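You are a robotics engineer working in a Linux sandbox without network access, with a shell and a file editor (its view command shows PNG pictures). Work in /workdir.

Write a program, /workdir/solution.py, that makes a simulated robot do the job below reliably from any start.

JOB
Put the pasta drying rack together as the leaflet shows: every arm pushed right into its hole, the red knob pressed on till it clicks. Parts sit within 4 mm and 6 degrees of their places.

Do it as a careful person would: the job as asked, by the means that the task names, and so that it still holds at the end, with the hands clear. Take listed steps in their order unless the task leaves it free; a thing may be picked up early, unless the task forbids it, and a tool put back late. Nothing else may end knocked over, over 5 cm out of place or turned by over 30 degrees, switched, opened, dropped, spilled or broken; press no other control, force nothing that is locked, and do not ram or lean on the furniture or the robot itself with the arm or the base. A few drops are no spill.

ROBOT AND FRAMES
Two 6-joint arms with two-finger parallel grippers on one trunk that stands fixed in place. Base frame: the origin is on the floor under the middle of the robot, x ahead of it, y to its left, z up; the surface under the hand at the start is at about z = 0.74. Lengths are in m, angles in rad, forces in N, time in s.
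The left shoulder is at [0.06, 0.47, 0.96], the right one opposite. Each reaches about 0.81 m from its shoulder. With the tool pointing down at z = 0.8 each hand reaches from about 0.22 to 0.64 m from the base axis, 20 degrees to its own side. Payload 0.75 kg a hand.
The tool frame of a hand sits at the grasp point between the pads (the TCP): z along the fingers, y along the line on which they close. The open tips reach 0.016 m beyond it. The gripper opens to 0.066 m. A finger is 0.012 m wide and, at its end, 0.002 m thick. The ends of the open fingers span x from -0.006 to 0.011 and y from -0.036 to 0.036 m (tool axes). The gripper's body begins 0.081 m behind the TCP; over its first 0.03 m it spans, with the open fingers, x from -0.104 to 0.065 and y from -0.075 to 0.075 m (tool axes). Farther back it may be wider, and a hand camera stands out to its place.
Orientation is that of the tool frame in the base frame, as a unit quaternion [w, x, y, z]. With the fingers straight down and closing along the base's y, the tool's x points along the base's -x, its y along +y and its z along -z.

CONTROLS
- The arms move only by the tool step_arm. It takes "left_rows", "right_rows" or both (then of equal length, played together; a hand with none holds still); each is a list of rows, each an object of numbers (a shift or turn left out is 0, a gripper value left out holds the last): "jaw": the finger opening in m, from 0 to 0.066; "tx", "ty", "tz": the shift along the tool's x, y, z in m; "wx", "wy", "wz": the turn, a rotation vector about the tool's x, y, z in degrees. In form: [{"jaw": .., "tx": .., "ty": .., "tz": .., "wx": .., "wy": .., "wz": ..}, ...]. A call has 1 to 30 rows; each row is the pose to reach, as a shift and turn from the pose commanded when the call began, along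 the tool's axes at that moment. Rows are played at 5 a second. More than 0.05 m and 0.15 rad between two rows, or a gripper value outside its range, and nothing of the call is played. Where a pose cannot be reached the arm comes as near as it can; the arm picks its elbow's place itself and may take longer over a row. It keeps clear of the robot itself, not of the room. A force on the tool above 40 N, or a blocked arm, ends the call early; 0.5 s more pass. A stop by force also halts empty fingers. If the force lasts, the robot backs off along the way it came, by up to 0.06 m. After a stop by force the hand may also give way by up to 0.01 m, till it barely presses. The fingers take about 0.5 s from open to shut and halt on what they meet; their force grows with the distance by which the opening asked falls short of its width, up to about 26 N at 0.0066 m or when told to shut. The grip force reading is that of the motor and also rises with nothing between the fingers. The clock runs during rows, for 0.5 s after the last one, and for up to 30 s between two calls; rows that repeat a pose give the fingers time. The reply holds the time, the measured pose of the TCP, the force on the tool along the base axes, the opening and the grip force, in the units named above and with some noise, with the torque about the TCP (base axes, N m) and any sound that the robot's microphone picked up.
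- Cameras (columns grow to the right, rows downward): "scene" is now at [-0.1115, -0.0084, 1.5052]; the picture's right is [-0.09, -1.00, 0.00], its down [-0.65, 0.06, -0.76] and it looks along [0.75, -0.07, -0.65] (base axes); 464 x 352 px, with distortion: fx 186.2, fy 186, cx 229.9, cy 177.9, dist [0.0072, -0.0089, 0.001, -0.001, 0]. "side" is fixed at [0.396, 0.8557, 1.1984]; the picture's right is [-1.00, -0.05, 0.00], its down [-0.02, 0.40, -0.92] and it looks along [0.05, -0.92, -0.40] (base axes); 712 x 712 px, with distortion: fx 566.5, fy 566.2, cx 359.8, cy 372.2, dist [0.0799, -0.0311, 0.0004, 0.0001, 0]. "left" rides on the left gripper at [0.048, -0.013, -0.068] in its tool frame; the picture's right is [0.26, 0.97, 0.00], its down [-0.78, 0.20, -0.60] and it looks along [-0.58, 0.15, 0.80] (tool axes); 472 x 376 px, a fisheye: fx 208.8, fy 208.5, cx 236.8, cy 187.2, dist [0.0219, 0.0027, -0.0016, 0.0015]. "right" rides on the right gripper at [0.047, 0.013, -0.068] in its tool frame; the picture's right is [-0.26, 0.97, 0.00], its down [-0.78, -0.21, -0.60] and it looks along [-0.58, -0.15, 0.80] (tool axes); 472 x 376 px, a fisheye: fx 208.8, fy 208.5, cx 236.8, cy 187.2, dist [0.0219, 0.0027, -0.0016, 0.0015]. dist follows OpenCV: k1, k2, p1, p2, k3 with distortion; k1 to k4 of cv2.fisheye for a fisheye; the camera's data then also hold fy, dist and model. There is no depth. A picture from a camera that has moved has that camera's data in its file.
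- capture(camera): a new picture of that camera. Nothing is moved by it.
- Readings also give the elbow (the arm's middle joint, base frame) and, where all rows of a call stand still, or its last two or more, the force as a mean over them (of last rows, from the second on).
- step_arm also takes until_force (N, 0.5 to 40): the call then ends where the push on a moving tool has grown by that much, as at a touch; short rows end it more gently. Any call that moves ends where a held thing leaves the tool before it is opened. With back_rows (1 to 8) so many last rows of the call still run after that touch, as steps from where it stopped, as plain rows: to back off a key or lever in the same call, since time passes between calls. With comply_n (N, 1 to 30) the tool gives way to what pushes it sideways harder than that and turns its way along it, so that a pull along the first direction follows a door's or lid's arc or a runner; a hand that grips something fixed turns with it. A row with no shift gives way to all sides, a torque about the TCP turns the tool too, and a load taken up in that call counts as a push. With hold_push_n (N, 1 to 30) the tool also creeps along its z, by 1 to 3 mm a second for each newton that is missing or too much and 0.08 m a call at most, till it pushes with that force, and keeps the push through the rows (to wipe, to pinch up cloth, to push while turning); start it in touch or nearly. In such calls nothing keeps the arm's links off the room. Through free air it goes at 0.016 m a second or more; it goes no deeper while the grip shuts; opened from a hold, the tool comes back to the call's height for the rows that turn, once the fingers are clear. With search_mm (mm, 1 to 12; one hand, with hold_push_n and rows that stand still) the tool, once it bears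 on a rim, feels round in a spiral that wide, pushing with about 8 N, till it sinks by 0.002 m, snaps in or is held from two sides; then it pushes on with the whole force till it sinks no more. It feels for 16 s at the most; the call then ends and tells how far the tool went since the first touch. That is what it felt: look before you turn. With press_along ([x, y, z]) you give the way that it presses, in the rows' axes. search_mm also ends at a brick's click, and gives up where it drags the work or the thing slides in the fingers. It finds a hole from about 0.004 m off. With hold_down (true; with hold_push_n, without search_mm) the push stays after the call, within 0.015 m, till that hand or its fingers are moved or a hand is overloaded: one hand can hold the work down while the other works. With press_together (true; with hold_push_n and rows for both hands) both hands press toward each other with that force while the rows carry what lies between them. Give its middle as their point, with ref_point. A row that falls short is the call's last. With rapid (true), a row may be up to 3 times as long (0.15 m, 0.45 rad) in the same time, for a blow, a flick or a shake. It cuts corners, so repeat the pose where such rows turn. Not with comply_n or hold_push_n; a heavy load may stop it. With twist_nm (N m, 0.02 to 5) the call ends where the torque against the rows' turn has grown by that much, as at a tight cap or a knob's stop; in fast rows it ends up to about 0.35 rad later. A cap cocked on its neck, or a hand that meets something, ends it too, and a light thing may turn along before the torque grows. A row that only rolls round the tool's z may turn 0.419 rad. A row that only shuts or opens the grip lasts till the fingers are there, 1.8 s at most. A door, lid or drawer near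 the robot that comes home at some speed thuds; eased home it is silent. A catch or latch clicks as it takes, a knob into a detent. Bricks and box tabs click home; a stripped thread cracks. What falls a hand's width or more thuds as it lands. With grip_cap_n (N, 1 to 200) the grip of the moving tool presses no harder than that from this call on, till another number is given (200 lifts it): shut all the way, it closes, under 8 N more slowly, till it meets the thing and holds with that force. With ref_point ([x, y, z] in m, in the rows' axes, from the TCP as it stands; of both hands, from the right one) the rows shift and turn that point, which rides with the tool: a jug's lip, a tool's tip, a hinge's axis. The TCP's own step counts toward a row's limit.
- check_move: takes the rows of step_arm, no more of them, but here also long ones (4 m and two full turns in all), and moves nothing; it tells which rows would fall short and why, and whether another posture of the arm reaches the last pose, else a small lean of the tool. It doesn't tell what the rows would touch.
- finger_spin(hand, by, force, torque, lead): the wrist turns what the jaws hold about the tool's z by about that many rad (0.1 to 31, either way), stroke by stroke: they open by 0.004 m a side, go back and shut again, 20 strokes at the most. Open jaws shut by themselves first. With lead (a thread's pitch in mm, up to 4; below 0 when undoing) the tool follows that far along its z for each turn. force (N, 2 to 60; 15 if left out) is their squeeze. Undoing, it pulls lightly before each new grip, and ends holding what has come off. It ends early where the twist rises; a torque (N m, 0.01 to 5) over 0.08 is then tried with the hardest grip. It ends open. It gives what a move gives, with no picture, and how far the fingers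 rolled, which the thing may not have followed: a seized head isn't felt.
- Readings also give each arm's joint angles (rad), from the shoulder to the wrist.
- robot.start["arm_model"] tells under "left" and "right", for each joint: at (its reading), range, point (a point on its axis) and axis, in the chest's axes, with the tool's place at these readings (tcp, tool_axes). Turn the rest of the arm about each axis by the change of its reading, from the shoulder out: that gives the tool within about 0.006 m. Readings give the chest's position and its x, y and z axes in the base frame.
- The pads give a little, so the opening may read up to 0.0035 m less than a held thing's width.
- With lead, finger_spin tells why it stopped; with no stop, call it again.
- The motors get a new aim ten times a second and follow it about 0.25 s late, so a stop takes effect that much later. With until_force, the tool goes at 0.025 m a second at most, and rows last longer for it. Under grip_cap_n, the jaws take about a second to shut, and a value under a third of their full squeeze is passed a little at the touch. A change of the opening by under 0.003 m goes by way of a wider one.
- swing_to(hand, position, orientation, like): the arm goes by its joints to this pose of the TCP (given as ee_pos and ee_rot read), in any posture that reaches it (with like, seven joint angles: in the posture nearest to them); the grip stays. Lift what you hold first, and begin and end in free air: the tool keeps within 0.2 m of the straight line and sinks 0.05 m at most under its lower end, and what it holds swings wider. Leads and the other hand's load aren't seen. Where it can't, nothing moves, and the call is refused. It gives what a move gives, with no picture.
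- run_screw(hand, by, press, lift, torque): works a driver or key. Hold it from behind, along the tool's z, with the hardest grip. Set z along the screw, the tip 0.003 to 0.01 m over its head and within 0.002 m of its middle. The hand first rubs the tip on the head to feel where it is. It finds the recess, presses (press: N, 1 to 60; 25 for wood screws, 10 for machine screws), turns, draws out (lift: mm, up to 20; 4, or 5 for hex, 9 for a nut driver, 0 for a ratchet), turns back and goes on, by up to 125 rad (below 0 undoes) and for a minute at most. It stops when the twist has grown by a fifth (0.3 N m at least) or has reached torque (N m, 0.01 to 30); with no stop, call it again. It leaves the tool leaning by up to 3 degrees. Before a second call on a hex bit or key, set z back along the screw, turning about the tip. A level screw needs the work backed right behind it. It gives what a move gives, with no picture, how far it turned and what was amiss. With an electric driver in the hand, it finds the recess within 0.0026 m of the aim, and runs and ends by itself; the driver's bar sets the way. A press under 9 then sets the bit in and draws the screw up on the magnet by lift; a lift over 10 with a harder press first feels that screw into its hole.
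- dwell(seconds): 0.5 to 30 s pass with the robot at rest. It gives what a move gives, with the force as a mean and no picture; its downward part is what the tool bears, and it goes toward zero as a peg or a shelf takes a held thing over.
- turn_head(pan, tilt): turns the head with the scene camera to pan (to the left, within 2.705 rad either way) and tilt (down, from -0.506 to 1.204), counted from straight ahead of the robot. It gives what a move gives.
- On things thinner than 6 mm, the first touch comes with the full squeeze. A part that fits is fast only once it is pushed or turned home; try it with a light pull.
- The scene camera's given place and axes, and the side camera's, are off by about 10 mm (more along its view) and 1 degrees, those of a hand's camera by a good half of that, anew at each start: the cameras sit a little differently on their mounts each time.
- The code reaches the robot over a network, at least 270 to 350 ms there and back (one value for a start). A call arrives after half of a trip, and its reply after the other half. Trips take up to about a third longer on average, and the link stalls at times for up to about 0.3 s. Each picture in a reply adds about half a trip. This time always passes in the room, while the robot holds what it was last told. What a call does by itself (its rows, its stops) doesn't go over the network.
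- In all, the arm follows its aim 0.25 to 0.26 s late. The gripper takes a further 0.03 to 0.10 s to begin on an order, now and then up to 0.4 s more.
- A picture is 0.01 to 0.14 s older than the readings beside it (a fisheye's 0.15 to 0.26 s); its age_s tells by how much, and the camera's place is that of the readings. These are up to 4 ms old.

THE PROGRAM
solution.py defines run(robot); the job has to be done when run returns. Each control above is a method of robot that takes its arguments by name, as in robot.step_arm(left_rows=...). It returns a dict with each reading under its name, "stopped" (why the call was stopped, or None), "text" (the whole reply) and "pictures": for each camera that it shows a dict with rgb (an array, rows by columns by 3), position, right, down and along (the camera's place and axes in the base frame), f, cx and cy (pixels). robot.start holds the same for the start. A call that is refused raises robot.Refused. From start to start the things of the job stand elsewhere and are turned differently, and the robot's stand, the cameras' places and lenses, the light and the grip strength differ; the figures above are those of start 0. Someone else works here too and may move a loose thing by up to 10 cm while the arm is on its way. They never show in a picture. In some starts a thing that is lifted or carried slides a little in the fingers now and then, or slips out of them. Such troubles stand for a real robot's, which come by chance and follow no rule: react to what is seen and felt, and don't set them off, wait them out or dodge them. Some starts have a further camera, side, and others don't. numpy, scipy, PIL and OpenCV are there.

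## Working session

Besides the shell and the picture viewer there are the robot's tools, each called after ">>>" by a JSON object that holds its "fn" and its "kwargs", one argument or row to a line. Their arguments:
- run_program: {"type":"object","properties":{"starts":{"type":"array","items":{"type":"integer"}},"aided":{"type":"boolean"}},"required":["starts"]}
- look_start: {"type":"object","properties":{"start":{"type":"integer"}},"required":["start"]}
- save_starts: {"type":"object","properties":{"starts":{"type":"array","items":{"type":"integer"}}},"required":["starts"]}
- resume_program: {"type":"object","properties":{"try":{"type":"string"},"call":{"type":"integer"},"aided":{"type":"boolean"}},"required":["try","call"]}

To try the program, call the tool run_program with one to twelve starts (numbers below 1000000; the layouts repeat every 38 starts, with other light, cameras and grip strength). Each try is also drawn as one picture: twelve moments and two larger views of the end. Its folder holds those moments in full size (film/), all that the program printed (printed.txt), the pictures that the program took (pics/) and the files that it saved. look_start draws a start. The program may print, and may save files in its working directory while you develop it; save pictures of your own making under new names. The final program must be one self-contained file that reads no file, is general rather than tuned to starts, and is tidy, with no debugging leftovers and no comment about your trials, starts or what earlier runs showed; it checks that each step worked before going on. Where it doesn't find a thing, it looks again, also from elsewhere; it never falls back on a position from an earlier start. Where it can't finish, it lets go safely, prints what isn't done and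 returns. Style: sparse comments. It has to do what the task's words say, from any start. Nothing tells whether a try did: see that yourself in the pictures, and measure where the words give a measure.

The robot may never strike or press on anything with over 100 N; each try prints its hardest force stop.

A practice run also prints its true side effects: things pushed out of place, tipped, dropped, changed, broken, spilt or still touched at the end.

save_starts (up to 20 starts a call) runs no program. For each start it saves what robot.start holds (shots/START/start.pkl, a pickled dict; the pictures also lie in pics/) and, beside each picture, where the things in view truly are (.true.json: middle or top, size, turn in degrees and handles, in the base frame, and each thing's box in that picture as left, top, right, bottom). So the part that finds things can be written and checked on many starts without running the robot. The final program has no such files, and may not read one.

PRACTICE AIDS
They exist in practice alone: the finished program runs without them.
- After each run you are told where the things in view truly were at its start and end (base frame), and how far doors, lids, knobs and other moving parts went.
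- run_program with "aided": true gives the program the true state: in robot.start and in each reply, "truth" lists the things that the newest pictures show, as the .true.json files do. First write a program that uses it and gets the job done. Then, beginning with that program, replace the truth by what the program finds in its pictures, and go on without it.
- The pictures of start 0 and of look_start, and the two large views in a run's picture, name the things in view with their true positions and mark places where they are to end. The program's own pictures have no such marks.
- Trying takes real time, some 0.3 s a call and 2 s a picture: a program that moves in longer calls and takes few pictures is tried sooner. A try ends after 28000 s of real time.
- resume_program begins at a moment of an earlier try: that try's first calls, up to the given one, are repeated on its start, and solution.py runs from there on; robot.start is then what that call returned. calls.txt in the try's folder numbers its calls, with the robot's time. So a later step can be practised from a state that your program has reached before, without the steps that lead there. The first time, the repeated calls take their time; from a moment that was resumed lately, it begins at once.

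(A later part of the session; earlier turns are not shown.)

```bash
cd /workdir && ls && wc -l src/*.py exp/dev.py && cat build.sh
```

```text
__pycache__
build.sh
exp
pics
runs
shots
solution.py
src
start0
tmp
tools
   95 src/a_geo.py
  206 src/b_vis.py
  141 src/c_shapes.py
   77 src/c_tones.py
  153 src/d_arm.py
  220 src/e_rig.py
  147 src/f_joint.py
  405 src/g_job.py
    2 src/z_run.py
   80 exp/dev.py
 1526 total
#!/bin/sh
# usage: build.sh [experiment]
if [ -n "$1" ]; then cat src/[a-y]_*.py exp/dev.py exp/$1.py > solution.py; else cat src/*.py > solution.py; fi
python -m py_compile solution.py
```

```bash
cd /workdir && cat src/a_geo.py src/b_vis.py
```

```text
"""Puts the pasta drying rack together: post into foot, eight arms from the bottom up, knob on top."""
import copy
import itertools
from dataclasses import dataclass

import cv2
import numpy as np
from numpy.linalg import inv, norm
from scipy.sparse.csgraph import dijkstra
from scipy.spatial.transform import Rotation

X, Y, Z = np.eye(3)
DEG = np.pi / 180


# ---------------------------------------------------------------- poses

def unit(v):
    v = np.asarray(v, float)
    return v / (norm(v, axis=-1, keepdims=True) + 1e-12)


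def rot(v):
    return Rotation.from_rotvec(v).as_matrix()


def rotvec(T):
    return Rotation.from_matrix(T[:3, :3]).as_rotvec()


def frame(p=(0, 0, 0), R=np.eye(3)):
    T = np.eye(4)
    T[:3, :3], T[:3, 3] = R, p
    return T


def turn(v):
    return frame(R=rot(v))


def apply(T, P):
    return np.asarray(P) @ T[:3, :3].T + T[:3, 3]


def twist(x):
    return frame(x[:3], rot(x[3:]))


def gap(A, B):
    """The shift and turn, in A's axes, that take A to B."""
    D = inv(A) @ B
    return np.r_[D[:3, 3], rotvec(D)]


def blend(A, B, share):
    return A @ twist(gap(A, B) * share)


def between(a, b):
    """The smallest rotation that takes direction a to b."""
    axis = np.cross(a, b)
    return rot(unit(axis) * np.arctan2(norm(axis), np.dot(a, b)))


def respun(T, like):
    """T, spun about its own z so that it lies as near as it can to like."""
    return frame(T[:3, 3], between(like[:3, 2], T[:3, 2]) @ like[:3, :3])


def adjoint(T):
    A = np.kron(np.eye(2), T[:3, :3])
    A[:3, 3:] = np.cross(T[:3, 3], T[:3, :3].T).T
    return A


def fuse(estimates):
    """The mean of poses that come with their covariances."""
    first = estimates[0][0]
    pull = sum(inv(cov) @ gap(first, T) for T, cov in estimates)
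    return first @ twist(np.linalg.solve(sum(inv(cov) for _, cov in estimates), pull))


def heading(v):
    return np.arctan2(v[1], v[0])


def wrap(angle, period=2 * np.pi):
    return (angle + period / 2) % period - period / 2


def aim(azimuth, pitch, roll=0.0):
    """Tool axes: fingers toward azimuth, pitch below level; at roll 0 the camera is underneath."""
    return rot(Z * azimuth) @ rot(Y * (np.pi / 2 + pitch)) @ rot(Z * roll)


# ---------------------------------------------------------------- pictures and edge fitting
# A shape maps the eye's place in a thing's frame to its visible edge points.
# Each point is a row: place, tangent, and the way to the brighter side (zero if not known).

def line(a, b, n, bright=(0, 0, 0)):
    a, b = np.asarray(a, float), np.asarray(b, float)
    P = a + np.outer((np.arange(n) + 0.5) / n, b - a)
    return np.c_[P, np.tile(np.r_[unit(b - a), bright], (n, 1))]


def arc(r, z, middle, half, n, bright=0):
    t = middle + half * ((2 * np.arange(n) + 1) / n - 1)
    out = np.c_[np.cos(t), np.sin(t), 0 * t]
    return np.c_[r * out + z * Z, np.cross(Z, out), bright * out]


def flanks(eye, r, z0, z1, n, bright=0):
    half = np.arccos(min(r / norm(eye[:2]), 1))
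    outs = [rot(Z * (heading(eye) + s * half)) @ X for s in (1, -1)]
    return np.vstack([line(r * o + z0 * Z, r * o + z1 * Z, n, bright * o) for o in outs])


def moved(T, E):
    return np.c_[apply(T, E[:, :3]), E[:, 3:6] @ T[:3, :3].T, E[:, 6:] @ T[:3, :3].T]


def spread(shift, angle, pivot=(0, 0, 0)):
    """Covariance of a pose, in its own axes, that may shift and may turn about pivot."""
    A = np.eye(6)
    A[:3, 3:] = np.cross(np.asarray(pivot, float), np.eye(3)).T
    return A @ np.diag(np.r_[np.ones(3) * shift, np.ones(3) * angle] ** 2) @ A.T


@dataclass
class Fit:
    pose: np.ndarray
    info: np.ndarray
    share: float
    score: float


def best_fit(fits):
    return max(fits, key=lambda fit: fit.score)


class View:
    def __init__(self, picture, pose=None):
        self.rgb = picture["rgb"].astype(np.float32)
        u, _, v = np.linalg.svd(np.c_[picture["right"], picture["down"], picture["along"]])
        self.pose = frame(picture["position"], u @ v) if pose is None else pose
        self.fisheye = picture["model"] == "fisheye"
        self.dist = [float(k) for k in picture["dist"]]
        self.focal = np.float32([picture["f"], picture["fy"]])
        self.centre = np.float32([picture["cx"], picture["cy"]])
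        rows, cols = np.indices(self.rgb.shape[:2])
        self.free = np.ones(rows.shape, np.float32)
        if self.fisheye:
            self.free[np.hypot(cols - self.centre[0], rows - self.centre[1]) > 228] = 0
        self.level = np.percentile(self.rgb[self.free > 0].mean(1), 75) / 170
        self.maps = {}

    def lens(self, P):
        x, y, z, k = P[..., 0], P[..., 1], P[..., 2], self.dist
        if self.fisheye:
            r = np.sqrt(x * x + y * y) + 1e-9
            t = np.arctan2(r, z)
            s = np.minimum(t * t, 2.5)
            g = t * (1 + s * (k[0] + s * (k[1] + s * (k[2] + s * k[3])))) / r
            u, v = x * g, y * g
        else:
            x, y = x / np.maximum(z, 1e-3), y / np.maximum(z, 1e-3)
            s = np.minimum(x * x + y * y, 2.5)
            g = 1 + s * (k[0] + s * (k[1] + s * k[4]))
            u = x * g + 2 * k[2] * x * y + k[3] * (s + 2 * x * x)
            v = y * g + 2 * k[3] * x * y + k[2] * (s + 2 * y * y)
        return np.stack([u, v], -1) * self.focal + self.centre

    def project(self, P):
        return self.lens(apply(inv(self.pose), P))

    def eye(self, T):
        return apply(inv(T), self.pose[:3, 3])

    def sample(self, uv, image=None):
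        image = self.rgb if image is None else image
        flat = uv.reshape(-1, 2).astype(np.float32)
        grid = np.resize(flat, (len(flat) // 1024 + 1, 1024, 2))
        out = cv2.remap(image, grid, None, cv2.INTER_LINEAR).reshape((-1,) + image.shape[2:])
        return out[:len(flat)].reshape(uv.shape[:-1] + image.shape[2:])

    def without(self, bodies):
        """The picture less what the convex bodies, each given by points, cover of it."""
        rest = copy.copy(self)
        rest.free, rest.maps = self.free.copy(), {}
        for P in bodies:
            hull = cv2.convexHull(np.clip(self.project(P), -2000, 2000).astype(np.int32))
            cv2.fillConvexPoly(rest.free, hull, 0)
            cv2.polylines(rest.free, [hull], True, 0, 5)
        return rest

    def doubt(self, T, shift=0.0, yaw=0.0):
        """How far from T a thing may show: the hand's own error, and its being shifted or turned on the table."""
        A = adjoint(inv(frame(R=T[:3, :3])))
        return spread(0.005, 0.04, self.eye(T)) + A @ spread([shift, shift, 0.2 * shift], [0, 0, yaw]) @ A.T

    def upright(self, T, height):
        """T without the hand's tilt, for a thing known to stand upright at this height."""
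        eye, R = self.pose[:3, 3], between(T[:3, 2], Z)
        return frame(np.r_[(eye + R @ (T[:3, 3] - eye))[:2], height], R @ T[:3, :3])

    def linearise(self, T, E):
        """Pixels of the edge points, their normals and polarity, and how they move with T."""
        M = inv(self.pose) @ T
        P = apply(M, E[:, :3])
        uv = self.lens(P)
        G = np.stack([self.lens(P + 1e-5 * M[:3, i]) - uv for i in range(3)], -1) / 1e-5
        normal = unit(np.einsum("nij,nj->ni", G, E[:, 3:6]))[:, ::-1] * [-1, 1]
        g = np.einsum("ni,nij->nj", normal, G)
        return uv, normal, np.sign((g * E[:, 6:]).sum(1)), np.c_[g, np.cross(E[:, :3], g)]

    def probe(self, uv, normal, polarity, reach):
        """Offset and weight of the likeliest edge along each normal."""
        s = np.arange(-reach - 1, reach + 1.01, 0.5)
        at = uv[:, None] + s[:, None] * normal[:, None]
        along = (normal[:, ::-1] * [-1, 1])[:, None]
        profile = sum(self.sample(at + k * along) for k in (-1.2, 0, 1.2)) / 3
        step = (profile[:, 2:] - profile[:, :-2]) / self.level
        free = self.sample(at, self.free) > 0.99
        g = norm(step, axis=2) * (step.sum(2) * polarity[:, None] >= 0)
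        peak = (g[:, 1:-1] >= g[:, 2:]) & (g[:, 1:-1] > g[:, :-2]) & free[:, :-4] & free[:, 4:]
        rank = peak * np.sqrt(g[:, 1:-1]) * np.exp(-(s[2:-2] / reach) ** 2)
        n, i = np.arange(len(uv)), rank.argmax(1)
        a, b, c = g[n, i], g[n, i + 1], g[n, i + 2]
        weight = (rank.max(1) > 0) * np.clip((b - 2.5) / 8, 0, 1)
        offset = s[i + 2] + 0.25 * (a - c) / np.minimum(a - 2 * b + c, -1e-6)
        return np.where(weight > 0, offset, 0), weight, free[:, len(s) // 2 - 2:len(s) // 2 + 3].all(1)

    def refine(self, shape, T, cov, reaches=(5, 3, 2, 2), prior=None):
        prior, stiff = T if prior is None else prior, inv(cov) * 0.5
        for reach in reaches:
            uv, normal, polarity, J = self.linearise(T, shape(self.eye(T)))
            offset, weight, seen = self.probe(uv, normal, polarity, reach)
            pull, dx = stiff @ gap(T, prior), np.zeros(6)
            for width in reach * np.array([0.8, 0.5, 0.35, 0.3]):
                w = weight / (1 + ((J @ dx - offset) / width) ** 2) ** 2
                info = J.T @ (J * w[:, None]) + stiff
                dx = np.linalg.solve(info, J.T @ (w * offset) + pull)
            T = T @ twist(dx)
        hits = (np.sqrt(weight) * np.exp(-((J @ dx - offset) / 0.8) ** 2))[seen].sum()
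        x = gap(prior, T)
        return Fit(T, info, hits / max(seen.sum(), 0.3 * len(seen)), hits - 0.3 * seen.sum() - x @ stiff @ x)

    def edge_maps(self, slack):
        """Edge strength within slack pixels, for 16 directions with a polarity and 16 without."""
        if slack not in self.maps:
            soft = cv2.GaussianBlur(self.rgb, (0, 0), 0.8) / (8 * self.level)
            gx, gy = cv2.Sobel(soft, -1, 1, 0), cv2.Sobel(soft, -1, 0, 1)
            steps = [gx * float(np.cos(a)) + gy * float(np.sin(a)) for a in np.arange(8) * np.pi / 8]
            sizes = [np.sqrt(cv2.transform(s * s, np.ones((1, 3)))) for s in steps]
            free = cv2.erode(self.free, np.ones((3, 3)))
            plain = [np.maximum(sizes[k] - sizes[k - 4], 0) * free for k in range(8)]
            plain = [m / (m + 6) for m in plain]
            signed = [plain[k % 8] * ((cv2.transform(steps[k % 8], np.ones((1, 3))) > 0) == (k < 8)) for k in range(16)]
            disc = cv2.getStructuringElement(cv2.MORPH_ELLIPSE, (2 * slack + 1,) * 2)
            maps = [cv2.GaussianBlur(cv2.dilate(m, disc), (0, 0), 0.5 + 0.5 * slack) for m in signed + plain]
            maps = [(m - 0.5 * cv2.blur(m, (41, 41)) - 0.1) * free for m in maps]
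            self.maps[slack] = np.pad(np.stack(maps + maps[16:]), ((0, 0), (1, 1), (1, 1)))
        return self.maps[slack]

    def rate(self, T, E, x, slack):
        """How well the edges E match at each of the poses T @ twist(x)."""
        M, maps = inv(self.pose) @ T, self.edge_maps(slack)
        R = np.float32(M[:3, :3] @ rot(x[:, 3:])).transpose(0, 2, 1)
        t = np.float32(apply(M, x[:, :3]))[:, None]
        uv = self.lens(np.float32(E[:, :3]) @ R + t)
        d = self.lens(np.float32(E[:, :3] + 1e-3 * E[:, 3:6]) @ R + t) - uv
        polarity = self.linearise(T, E)[2]
        way = np.rint(np.arctan2(d[..., 0], -d[..., 1]) * (8 / np.pi)).astype(np.int32)
        way = (way + 8 * (polarity < 0)) % 16 + 16 * (polarity == 0)
        col, row = (np.clip(uv[..., i] + 1.5, 0, maps.shape[2 - i] - 1).astype(np.int32) for i in (0, 1))
        return maps[way, row, col].mean(1)

    def search(self, shape, T, cov, count=12000):
        """The best fit of the shape anywhere within cov of T."""
        rng, root = np.random.default_rng(0), np.linalg.cholesky(cov)
        E = shape(self.eye(T))
        E = E[::len(E) // 60 + 1]
        J = self.linearise(T, E)[3] @ root
        metric = J.T @ J / len(J)
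        x = rng.standard_normal((count, 6)) * 1.3
        for slack, keep in ((5, 150), (5, 100), (3, 60), (3, 40), (2, 20), (1, 6)):
            x = x[np.argsort(0.002 * (x * x).sum(1) - self.rate(T, E, x @ root.T, slack))]
            best = []
            while len(x) and len(best) < keep:
                best.append(x[0])
                x = x[(((x - x[0]) @ metric) * (x - x[0])).sum(1) > 4]
            jitter = np.linalg.cholesky(inv(metric * 3 / slack ** 2 + np.eye(6) * 2))
            x = np.vstack([best, np.repeat(best, 3000 // keep, 0) + rng.standard_normal((len(best) * (3000 // keep), 6)) @ jitter.T])
        return best_fit(self.refine(shape, T @ twist(root @ b), cov, (4, 3, 2, 2), T) for b in best)

    def follow(self, shape, T, cov):
        """As search, but quick where the thing shows close to T."""
        fit = self.refine(shape, T, cov, (6, 4, 3, 2, 2))
        return fit if fit.share > 0.7 else best_fit([fit, self.search(shape, T, cov, 4000)])
```

```bash
cd /workdir && cat src/c_shapes.py src/c_tones.py src/d_arm.py
```

```text
# ---------------------------------------------------------------- the parts
# Frames: foot at the socket's mouth, post at the tenon's end, knob at the peg's end (all z up);
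# a dowel (one of the rack's arms) at its middle with z along it; a board at the middle of its top.

TABLE, BOARD_HEIGHT = 0.74, 0.012
FOOT_HALF, FOOT_HEIGHT, SOCKET_HALF = 0.08, 0.026, 0.0126
POST_R, POST_LENGTH, TENON_HALF, TENON_LENGTH = 0.02, 0.245, 0.011, 0.02
HOLE_DEPTH = 0.029
DOWEL_R, DOWEL_HALF = 0.006, 0.075
PEG_R, PEG_LENGTH = 0.0049, 0.0118
KNOB_PROFILE = np.c_[[0, 12.9, 13.6, 17.5, 17.4, 15.3, 4.2, 0], [11.8, 11.8, 15, 22.9, 31.7, 35.7, 43, 43]] / 1000
PAD = np.array([0.0037, 0, 0.002])
QUARTERS = [turn(Z * k * np.pi / 2) for k in range(4)]
HOLES = [turn(Z * 135 * DEG * i) @ frame([POST_R, 0, 0.1049 + 0.01662 * i], aim(np.pi, 0)) for i in range(8)]
BORE = arc(0.006, 0.003, 0, np.pi, 16, 1)


def countersink():
    out, depth = BORE[:, 6:], np.zeros(len(BORE))
    for _ in range(8):
        P = out * (0.0084 - 0.8 * depth)[:, None] + np.outer(depth, Z)
        depth = POST_R - np.sqrt(POST_R ** 2 - P[:, 1] ** 2)
    return np.c_[P, unit(np.roll(P, -1, 0) - np.roll(P, 1, 0)), out * (out[:, :1] < 0)]


RIM = countersink()


def fingers_shape(width):
    E = []
    for side in ([1, 1, 1], [1, -1, 1]):
        tip = np.array([PAD[0], width / 2, 0.016])
        for a, b, bright in (([-4.2, 0, 0], [4.2, 0, 0], Z), ([-5.5, 0, -1.5], [-10.6, 0, -30], -X),
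                             ([5.6, 0, -1.5], [12.5, 8.5, -30], X)):
            E.append(line((tip + np.array(a) / 1000) * side, (tip + np.array(b) / 1000) * side, 12, bright))
    return lambda eye: np.vstack(E)


def finger_hulls(tool, width):
    P = np.array([[-5.3, 0, 16], [5.3, 0, 16], [-5.3, 2, 16], [5.3, 2, 16], [-20, 0, -65], [22, 14, -37],
                  [24, 28, -40], [-24, 28, -40], [20, 10, -70], [20, 28, -70]]) / 1000 + [PAD[0], width / 2, 0]
    P = np.array([a + (b - a) * t for a in P for b in P for t in (0, 0.25, 0.5)])
    return apply(tool, P), apply(tool, P * [1, -1, 1])


def outline(half_x, half_y, r):
    E = []
    for k, Q in enumerate(QUARTERS):
        a, b = (half_y, half_x) if k % 2 else (half_x, half_y)
        E += [moved(Q, line([a, r - b, 0], [a, b - r, 0], 10, X)),
              moved(Q @ frame([a - r, b - r, 0]), arc(r, 0, np.pi / 4, np.pi / 4, 4, 1))]
    return np.vstack(E)


def slab(eye, E, height):
    facing = (unit(eye - E[:, :3]) * E[:, 6:]).sum(1)
    low, crease = E[facing > 0.1], E[facing > 0.3]
    low[:, 2] -= height
    crease[:, 6:] *= -1
    return np.vstack([E[facing < -0.05], low, crease])


FOOT_OUTLINE = outline(FOOT_HALF, FOOT_HALF, 0.0203)
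SOCKET = np.vstack([moved(Q, line([SOCKET_HALF, -0.01, 0], [SOCKET_HALF, 0.01, 0], 6, X)) for Q in QUARTERS])


def foot_shape(eye):
    E = slab(eye, FOOT_OUTLINE, FOOT_HEIGHT - 0.002)
    return np.vstack([E, SOCKET[unit(eye - SOCKET[:, :3])[:, 2] * 0.4 < np.abs((unit(eye) * SOCKET[:, 6:]).sum(1))]])


def plain_post_shape(eye):
    near = heading(eye)
    E = [flanks(eye, POST_R, TENON_LENGTH + 0.004, POST_LENGTH - 0.003, 30), arc(POST_R, TENON_LENGTH, near, 1.2, 12)]
    if eye[2] > POST_LENGTH + 0.01:
        E += [arc(POST_R - 0.0005, POST_LENGTH, near + np.pi, 1.2, 12), arc(0.005, POST_LENGTH, 0, np.pi, 8, 1)]
    else:
        E.append(arc(POST_R, POST_LENGTH - 0.0005, near, 1.2, 12))
    return np.vstack(E)


def post_shape(eye, first_open=0, tenon=True):
    E = [plain_post_shape(eye)]
    for H in HOLES[first_open:]:
        e = unit(apply(inv(H), eye))
        if e[2] < -0.35:
            bore = -e[2] - BORE[:, 6:] @ e > 0.15
            rim = (~bore | (np.abs(BORE[:, 6]) > 0.7)) & (RIM[:, 1] / POST_R * e[1] - e[2] > 0.15)
            E.append(moved(H, np.vstack([BORE[bore], RIM[rim]])))
    for Q in QUARTERS if tenon else ():
        e, h = Q[:3, :3].T @ eye, TENON_HALF
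        seen = TENON_LENGTH - 0.002 - max(e[2] - TENON_LENGTH, 0) * 0.009 / (norm(e[:2]) - POST_R)
        if e[0] > 0.03 and seen > 0:
            E.append(moved(Q, line([h, -0.009, 0], [h, 0.009, 0], 6)))
        if (e[0] > h) != (e[1] > h) and seen > 0:
            E.append(moved(Q, line([h, h, 0.002], [h, h, 0.002 + seen], 5)))
    return np.vstack(E)


def dowel_shape(eye, bright=0, sunk=0.0):
    E = [flanks(eye, DOWEL_R, 0.003 - DOWEL_HALF, DOWEL_HALF - 0.003 - sunk, 20, bright)]
    for end in (-1,) if sunk else (-1, 1):
        side = heading(eye) + (np.pi if eye[2] * end > DOWEL_HALF else 0)
        rim = arc(DOWEL_R - 0.0006, end * (DOWEL_HALF - 0.0003), side, 0.9, 9)
        rim[:, 8] = end * bright
        E.append(rim)
    return np.vstack(E)


def rack_shape(eye, count):
    """The post in its foot, with the roots of the arms that are in."""
    E = [post_shape(eye, count, False)]
    for H in HOLES[:count]:
        root = moved(H, flanks(apply(inv(H), eye), DOWEL_R, -0.04, -0.004, 6))
        ray = unit(eye[:2] - root[:, :2])
        ahead = -(root[:, :2] * ray).sum(1)
        E.append(root[(ahead < 0) | (norm(root[:, :2] + ray * ahead[:, None], axis=1) > POST_R + 0.001)])
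    return np.vstack(E)


def lathe(eye, profile):
    """Outline of a turned body whose profile is given as rows of radius and height."""
    (r, z), (dr, dz) = profile[:-1].T, np.diff(profile, axis=0).T
    edge = np.arccos(np.clip((dz * r + dr * (eye[2] - z)) / (dz * norm(eye[:2]) + 1e-12), -1, 1))
    E = []
    for (k, t), s in itertools.product(enumerate(edge), (1, -1)):
        if 0 < t < np.pi:
            E.append(moved(turn(Z * (heading(eye) + s * t)), line(*np.insert(profile[k:k + 2], 1, 0, 1), 4)))
        if k and abs(t - edge[k - 1]) > 0.25:
            E.append(arc(*profile[k], heading(eye) + s * (t + edge[k - 1]) / 2, abs(t - edge[k - 1]) / 2, 4))
    return np.vstack(E)


def knob_shape(eye, peg=True):
    E = [lathe(eye, KNOB_PROFILE)]
    seen = PEG_LENGTH - max(eye[2] - PEG_LENGTH, 0) * 0.008 / max(norm(eye[:2]) - 0.013, 1e-3)
    if peg and seen > 0.003:
        E += [flanks(eye, PEG_R, 0.001, seen - 0.001, 5), arc(PEG_R - 0.0003, 0, heading(eye), 1, 5)]
    return np.vstack(E)


# ---------------------------------------------------------------- finding things from afar
# A stencil's rows are points of a thing with a weight: above 0 on it, below 0 just beside it.

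CELL = 0.004
FIELD = np.stack(np.meshgrid(np.arange(0.12, 0.92, CELL), np.arange(-0.72, 0.72, CELL), 0, indexing="ij"), -1)[:, :, 0]

# Log brightness, red over green and green over blue, all against the table: mean, then spread.
TONES = {"table": [[0, 0, 0], [0.18, 0.025, 0.035]], "wood": [[-0.15, 0.045, 0.075], [0.22, 0.03, 0.045]],
         "foot": [[-0.4, 0.26, 0.14], [0.25, 0.06, 0.08]], "board": [[-0.9, -0.01, -0.07], [0.25, 0.06, 0.1]],
         "knob": [[-0.8, 0.75, 0], [0.45, 0.22, 0.25]]}


def lattice(xs, ys, zs):
    return np.array(list(itertools.product(xs, ys, zs)), float)


def stencil(on, beside):
    return np.vstack([np.c_[P, np.full(len(P), sign / len(P))] for P, sign in ((on, 1), (beside, -1))])


def bar_stencil(r, z0, z1):
    along, off = np.linspace(z0 + r / 2, z1 - r / 2, 14), 1.25 * r + 0.007
    ends = lattice([0], [-r / 2, 0, r / 2], [z0 - off, z1 + off])
    return stencil(lattice([0], [-r / 3, r / 3], along), np.vstack([lattice([0], [-off, off], along), ends]))


FOOT_STENCIL = stencil(np.vstack([outline(h, h, 0.02)[::2, :3] for h in (0.072, 0.045)]), outline(0.095, 0.095, 0.035)[:, :3])
RUNGS = [frame([-0.125 + 0.048 * k, 0, 0.018], aim(np.pi / 2, 0)) for k in range(4)]
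POST_STENCIL = bar_stencil(POST_R, TENON_LENGTH, POST_LENGTH)
DOWEL_STENCIL = bar_stencil(DOWEL_R, -DOWEL_HALF, DOWEL_HALF)
RUNG_STENCIL = stencil(lattice([0], [-0.018, 0.018], [-0.065, -0.03, 0, 0.03, 0.065]), lattice([0], [0], [-0.065, -0.03, 0, 0.03, 0.065]))
BOARD_STENCIL = np.vstack([stencil(outline(0.148, 0.088, 0.01)[:, :3], outline(0.165, 0.105, 0.02)[:, :3]),
                           stencil(lattice([0.05, 0.07], [-0.047, 0.047], [0]), lattice([-0.1, -0.053, -0.005], [-0.047, 0.047], [0.012])) * [1, 1, 1, 0.3]]
                          + [np.c_[apply(T, RUNG_STENCIL[:, :3]), 0.2 * RUNG_STENCIL[:, 3]] for T in RUNGS])
KNOB_STENCIL = stencil(arc(0.012, 0.027, 0, np.pi, 8)[:, :3], arc(0.034, 0.027, 0, np.pi, 12)[:, :3])


class Overview:
    """A picture sorted by colour and laid out on level planes."""

    def __init__(self, view):
        self.view, self.planes = view, {}
        r, g, b = np.log(cv2.GaussianBlur(view.rgb, (0, 0), 0.6) + 8).transpose(2, 0, 1)
        light = (r + g + b) / 3
        tone = np.dstack([light, r - g + 0.18 * light, g - b + 0.15 * light])
        uv = view.project(FIELD[45:170:3, 55:-55:3] + Z * TABLE)
        self.tone = tone - np.median(view.sample(uv, tone)[view.sample(uv, view.free) > 0.99], 0)
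        odds = {name: np.exp(-0.5 * (((self.tone - mean) / size) ** 2).sum(2)) for name, (mean, size) in TONES.items()}
        self.maps = {name: np.float32(p / (sum(odds.values()) + 0.005)) * view.free for name, p in odds.items()}

    def plane(self, name, z):
        if (name, z) not in self.planes:
            self.planes[name, z] = np.pad(self.view.sample(self.view.project(FIELD + Z * z), self.maps[name]), 80)
        return self.planes[name, z]

    def rate(self, name, marks, T):
        return self.view.sample(self.view.project(apply(T, marks[:, :3])), self.maps[name]) @ marks[:, 3]

    def scan(self, name, marks, stances, least, apart=0.1):
        """The best places, as score and pose, for a thing that rests in one of the stances."""
        scores = np.zeros((len(stances),) + FIELD.shape[:2], np.float32)
        for score, T in zip(scores, stances):
            for (x, y, z), weight in zip(apply(T, marks[:, :3]), marks[:, 3]):
                i, j = 80 + round(x / CELL), 80 + round(y / CELL)
                score += float(weight) * self.plane(name, round(z, 3))[i:i + len(score), j:j + score.shape[1]]
        best, found = scores.max(0), []
        while best.max() > least and len(found) < 4:
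            i, j = np.unravel_index(best.argmax(), best.shape)
            found.append((best[i, j], frame(FIELD[i, j]) @ stances[scores[:, i, j].argmax()]))
            best[norm(FIELD - FIELD[i, j], axis=2) < apart] = 0
        return found


def stances(z, span=0, step=1, R=np.eye(3)):
    return [frame(Z * z, rot(Z * a * DEG) @ R) for a in np.arange(0, span + step / 2, step)]


# ---------------------------------------------------------------- arm geometry and path planning

SHOULDER = np.array([0.06, -0.47, 0.96])
UPPER, FORE, HAND, BEND = 0.30594, 0.3, 0.2, 0.1974
LOW = np.array([-3.054, -1.815, 0.035, -3.054, -1.833, -3.054])
HIGH = np.array([3.054, 1.2217, 3.107, 3.054, 2.199, 3.054])

# Bodies are sets of balls: x, y, z, radius.
FINGER = np.array([[3, 2, 11, 6], [3, 4, 0, 9], [3, 7, -13, 13], [-7, 11, -28, 13], [14, 11, -28, 13],
                   [-10, 15, -42, 15], [18, 15, -42, 15], [3, 18, -62, 22]]) / 1000
PALM = np.array([[x, y, -85, 20] for x in (-11, 17) for y in (-60, -30, 0, 30, 60)]
                + [[56, 13, -80, 14], [-4, 0, -110, 32], [0, 0, -145, 37], [0, 0, -175, 35], [0, 0, -200, 35],
                   [-80, 0, -112, 30], [-45, 0, -120, 20]]) / 1000
NOTHING = np.zeros((0, 4))


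def rod(a, b, r):
    n = int(norm(np.subtract(b, a)) / max(1.2 * r, 0.015)) + 2
    return np.c_[np.linspace(a, b, n), np.full(n, r)]


def placed(T, balls):
    return np.c_[apply(T, balls[:, :3]), balls[:, 3]]


def shell(balls):
    """Points on the skin of the balls."""
    return (balls[:, None, :3] + balls[:, None, 3:] * unit(lattice(*[(-1, 0, 1)] * 3))).reshape(-1, 3)


def spin(axis, angles):
    return rot(np.outer(angles, axis))


class Chain:
    """Kinematics of one arm, for many postures at once; the left arm mirrors the right."""

    def __init__(self, side):
        self.flip = np.array([1, -1.0 if side == "left" else 1, 1])
        self.shoulder = SHOULDER * self.flip

    def links(self, q):
        q = np.atleast_2d(q)
        base = spin(Z, q[:, 0])
        elbow = SHOULDER + (base @ spin(Y, q[:, 1] + BEND))[..., 2] * UPPER
        fore = base @ spin(Y, q[:, 1] + q[:, 2])
        wrist = elbow + fore[..., 2] * FORE
        R = fore @ spin(Z, q[:, 3]) @ spin(Y, q[:, 4]) @ spin(Z, q[:, 5])
        T = np.tile(np.eye(4), (len(q), 1, 1))
        T[:, :3, :3], T[:, :3, 3] = R * np.outer(self.flip, self.flip), (wrist + R[..., 2] * HAND) * self.flip
        return elbow * self.flip, wrist * self.flip, T

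    def forward(self, q):
        T = self.links(q)[2]
        return T if np.ndim(q) == 2 else T[0]

    def inverse(self, T):
        """Both wrist solutions for each pose, and their margin to the limits (below 0: out of reach)."""
        T = np.reshape(T, (-1, 4, 4))
        R = T[:, :3, :3] * np.outer(self.flip, self.flip)
        w = T[:, :3, 3] * self.flip - R[..., 2] * HAND - SHOULDER
        reach = norm(w, axis=1)
        d = np.clip(reach, 0.05, UPPER + FORE - 1e-6)
        yaw, lean = np.arctan2(w[:, 1], w[:, 0]), np.arctan2(norm(w[:, :2], axis=1), w[:, 2])
        upper = lean - np.arccos((UPPER ** 2 + d * d - FORE ** 2) / (2 * UPPER * d))
        fore = lean + np.arccos((FORE ** 2 + d * d - UPPER ** 2) / (2 * FORE * d))
        W = (spin(Z, yaw) @ spin(Y, fore)).transpose(0, 2, 1) @ R
        q = np.stack([np.c_[yaw, upper - BEND, fore - upper + BEND, np.arctan2(s * W[:, 1, 2], s * W[:, 0, 2]),
                            s * np.arccos(np.clip(W[:, 2, 2], -1, 1)), np.arctan2(s * W[:, 2, 1], -s * W[:, 2, 0])]
                      for s in (1, -1)], 1)
        margin = np.minimum(np.minimum(q - LOW, HIGH - q).min(2), 6 * (UPPER + FORE - reach)[:, None])
        return q, margin

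    def trace(self, poses, q):
        """The postures that lead on from q through the poses; None if the arm can't follow."""
        path = []
        for options, margin in zip(*self.inverse(np.array(poses))):
            k = np.abs(options - q).max(1).argmin()
            if margin[k] < 0 or np.abs(options[k] - q).max() > 1.7:
                return None
            q = options[k]
            path.append(q)

    def ease(self, tracks, branch=0):
        """Postures along each track of poses, and how easily the arm follows it (below 0: it can't)."""
        q, margin = self.inverse(np.array(tracks))
        q = q[:, branch].reshape(len(tracks), -1, 6)
        margin = np.minimum(margin[:, branch].reshape(q.shape[:2]), np.abs(q[..., 4]) - 0.15).min(1)
        return q, np.clip(1.3 - np.abs(np.diff(q, axis=1, prepend=q[:, :1])).max((1, 2)), None, margin.clip(None, 0.35))

    def body(self, q, width, load=NOTHING):
        """Balls of fingers, load, palm and arm, in that order, for each posture."""
        elbow, wrist, T = self.links(q)
        finger = FINGER + [0, width / 2, 0, 0]
        hand = np.vstack([finger, finger * [1, -1, 1, 1], load, PALM * np.r_[self.flip, 1]])
        centres = hand[:, :3] @ T[:, :3, :3].transpose(0, 2, 1) + T[:, None, :3, 3]
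        arm = [wrist + (elbow - wrist) * t for t in np.linspace(0.13, 1, 7)] + [(elbow + self.shoulder) / 2]
        radii = np.r_[hand[:, 3], [0.036] * 6, 0.05, 0.05]
        centres = np.concatenate([centres, np.stack(arm, 1)], 1)
        return np.concatenate([centres, np.broadcast_to(radii[:, None], centres.shape[:2] + (1,))], 2)


def spacing(bodies, balls):
    """For each ball of each body, the room to the nearest of the other balls."""
    if not len(balls):
        return np.ones(bodies.shape[:2])
    P, O = np.float32(bodies[..., :3].reshape(-1, 3)), np.float32(balls[:, :3])
    near = [(np.sqrt(np.maximum((p * p).sum(1)[:, None] - 2 * p @ O.T + (O * O).sum(1), 0)) - np.float32(balls[:, 3])).min(1)
            for p in np.array_split(P, len(P) // 4000 + 1)]
    return np.concatenate(near).reshape(bodies.shape[:2]) - bodies[..., 3]


def steps(a, b, size=0.06):
    n = int(np.abs((b - a) * [1, 1, 1, 0.55, 0.55, 0.45]).max() / size) + 1
    return a + np.outer(np.arange(1, n + 1) / n, b - a)


def find_path(chain, start, goal, room):
    """Via postures from start to goal that keep clear of everything; room rates postures."""
    rng = np.random.default_rng(1)
    ends = room(np.array([start, goal]))
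    nodes = [start, goal]
    for q in (start, goal):
        T = chain.forward(q)
        for up, back in ((0.06, 0), (0, 0.06), (0.06, 0.06), (0.15, 0.03), (0.1, 0.12), (0.25, 0.1)):
            lifted = chain.trace([frame(Z * up * t) @ T @ frame(-Z * back * t) for t in (0.3, 0.6, 1)], q)
            nodes += [] if lifted is None else [lifted[-1]]
    mixes = start + np.outer(rng.random(60), goal - start) + rng.normal([0, -0.35, 0, 0, 0, 0], 0.3, (60, 6))
    mixes = np.clip(mixes, LOW + 0.1, HIGH - 0.1)
    nodes = np.vstack([nodes, mixes[room(mixes) > 0.05][:16]])
    cost = norm((nodes[:, None] - nodes) * [1, 1, 1, 0.3, 0.4, 0.2], axis=2) + 0.05
    checked = set()
    while True:
        total, before = dijkstra(np.where(np.isfinite(cost), cost, 0), indices=0, return_predecessors=True)
        if not np.isfinite(total[1]):
            return None
        route = [1]
        while route[0]:
            route.insert(0, before[route[0]])
        fresh = [edge for edge in zip(route, route[1:]) if edge not in checked]
        if not fresh:
            return nodes[route]
        for a, b in fresh:
            path = steps(nodes[a], nodes[b], 0.025)
            free, tips = room(path), chain.forward(path)[:, :3, 3]
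            away = norm(tips[:, None] - chain.forward(nodes[:2])[:, :3, 3], axis=2)
            needed = np.minimum((ends - 0.004 + 0.1 * away).min(1), 0.015)
            wanted = np.minimum((ends + 0.4 * away).min(1), 0.05)
            cost[a, b] += np.inf if (free < needed).any() else 12 * np.maximum(wanted - free, 0).sum()
            checked.add((a, b))
```

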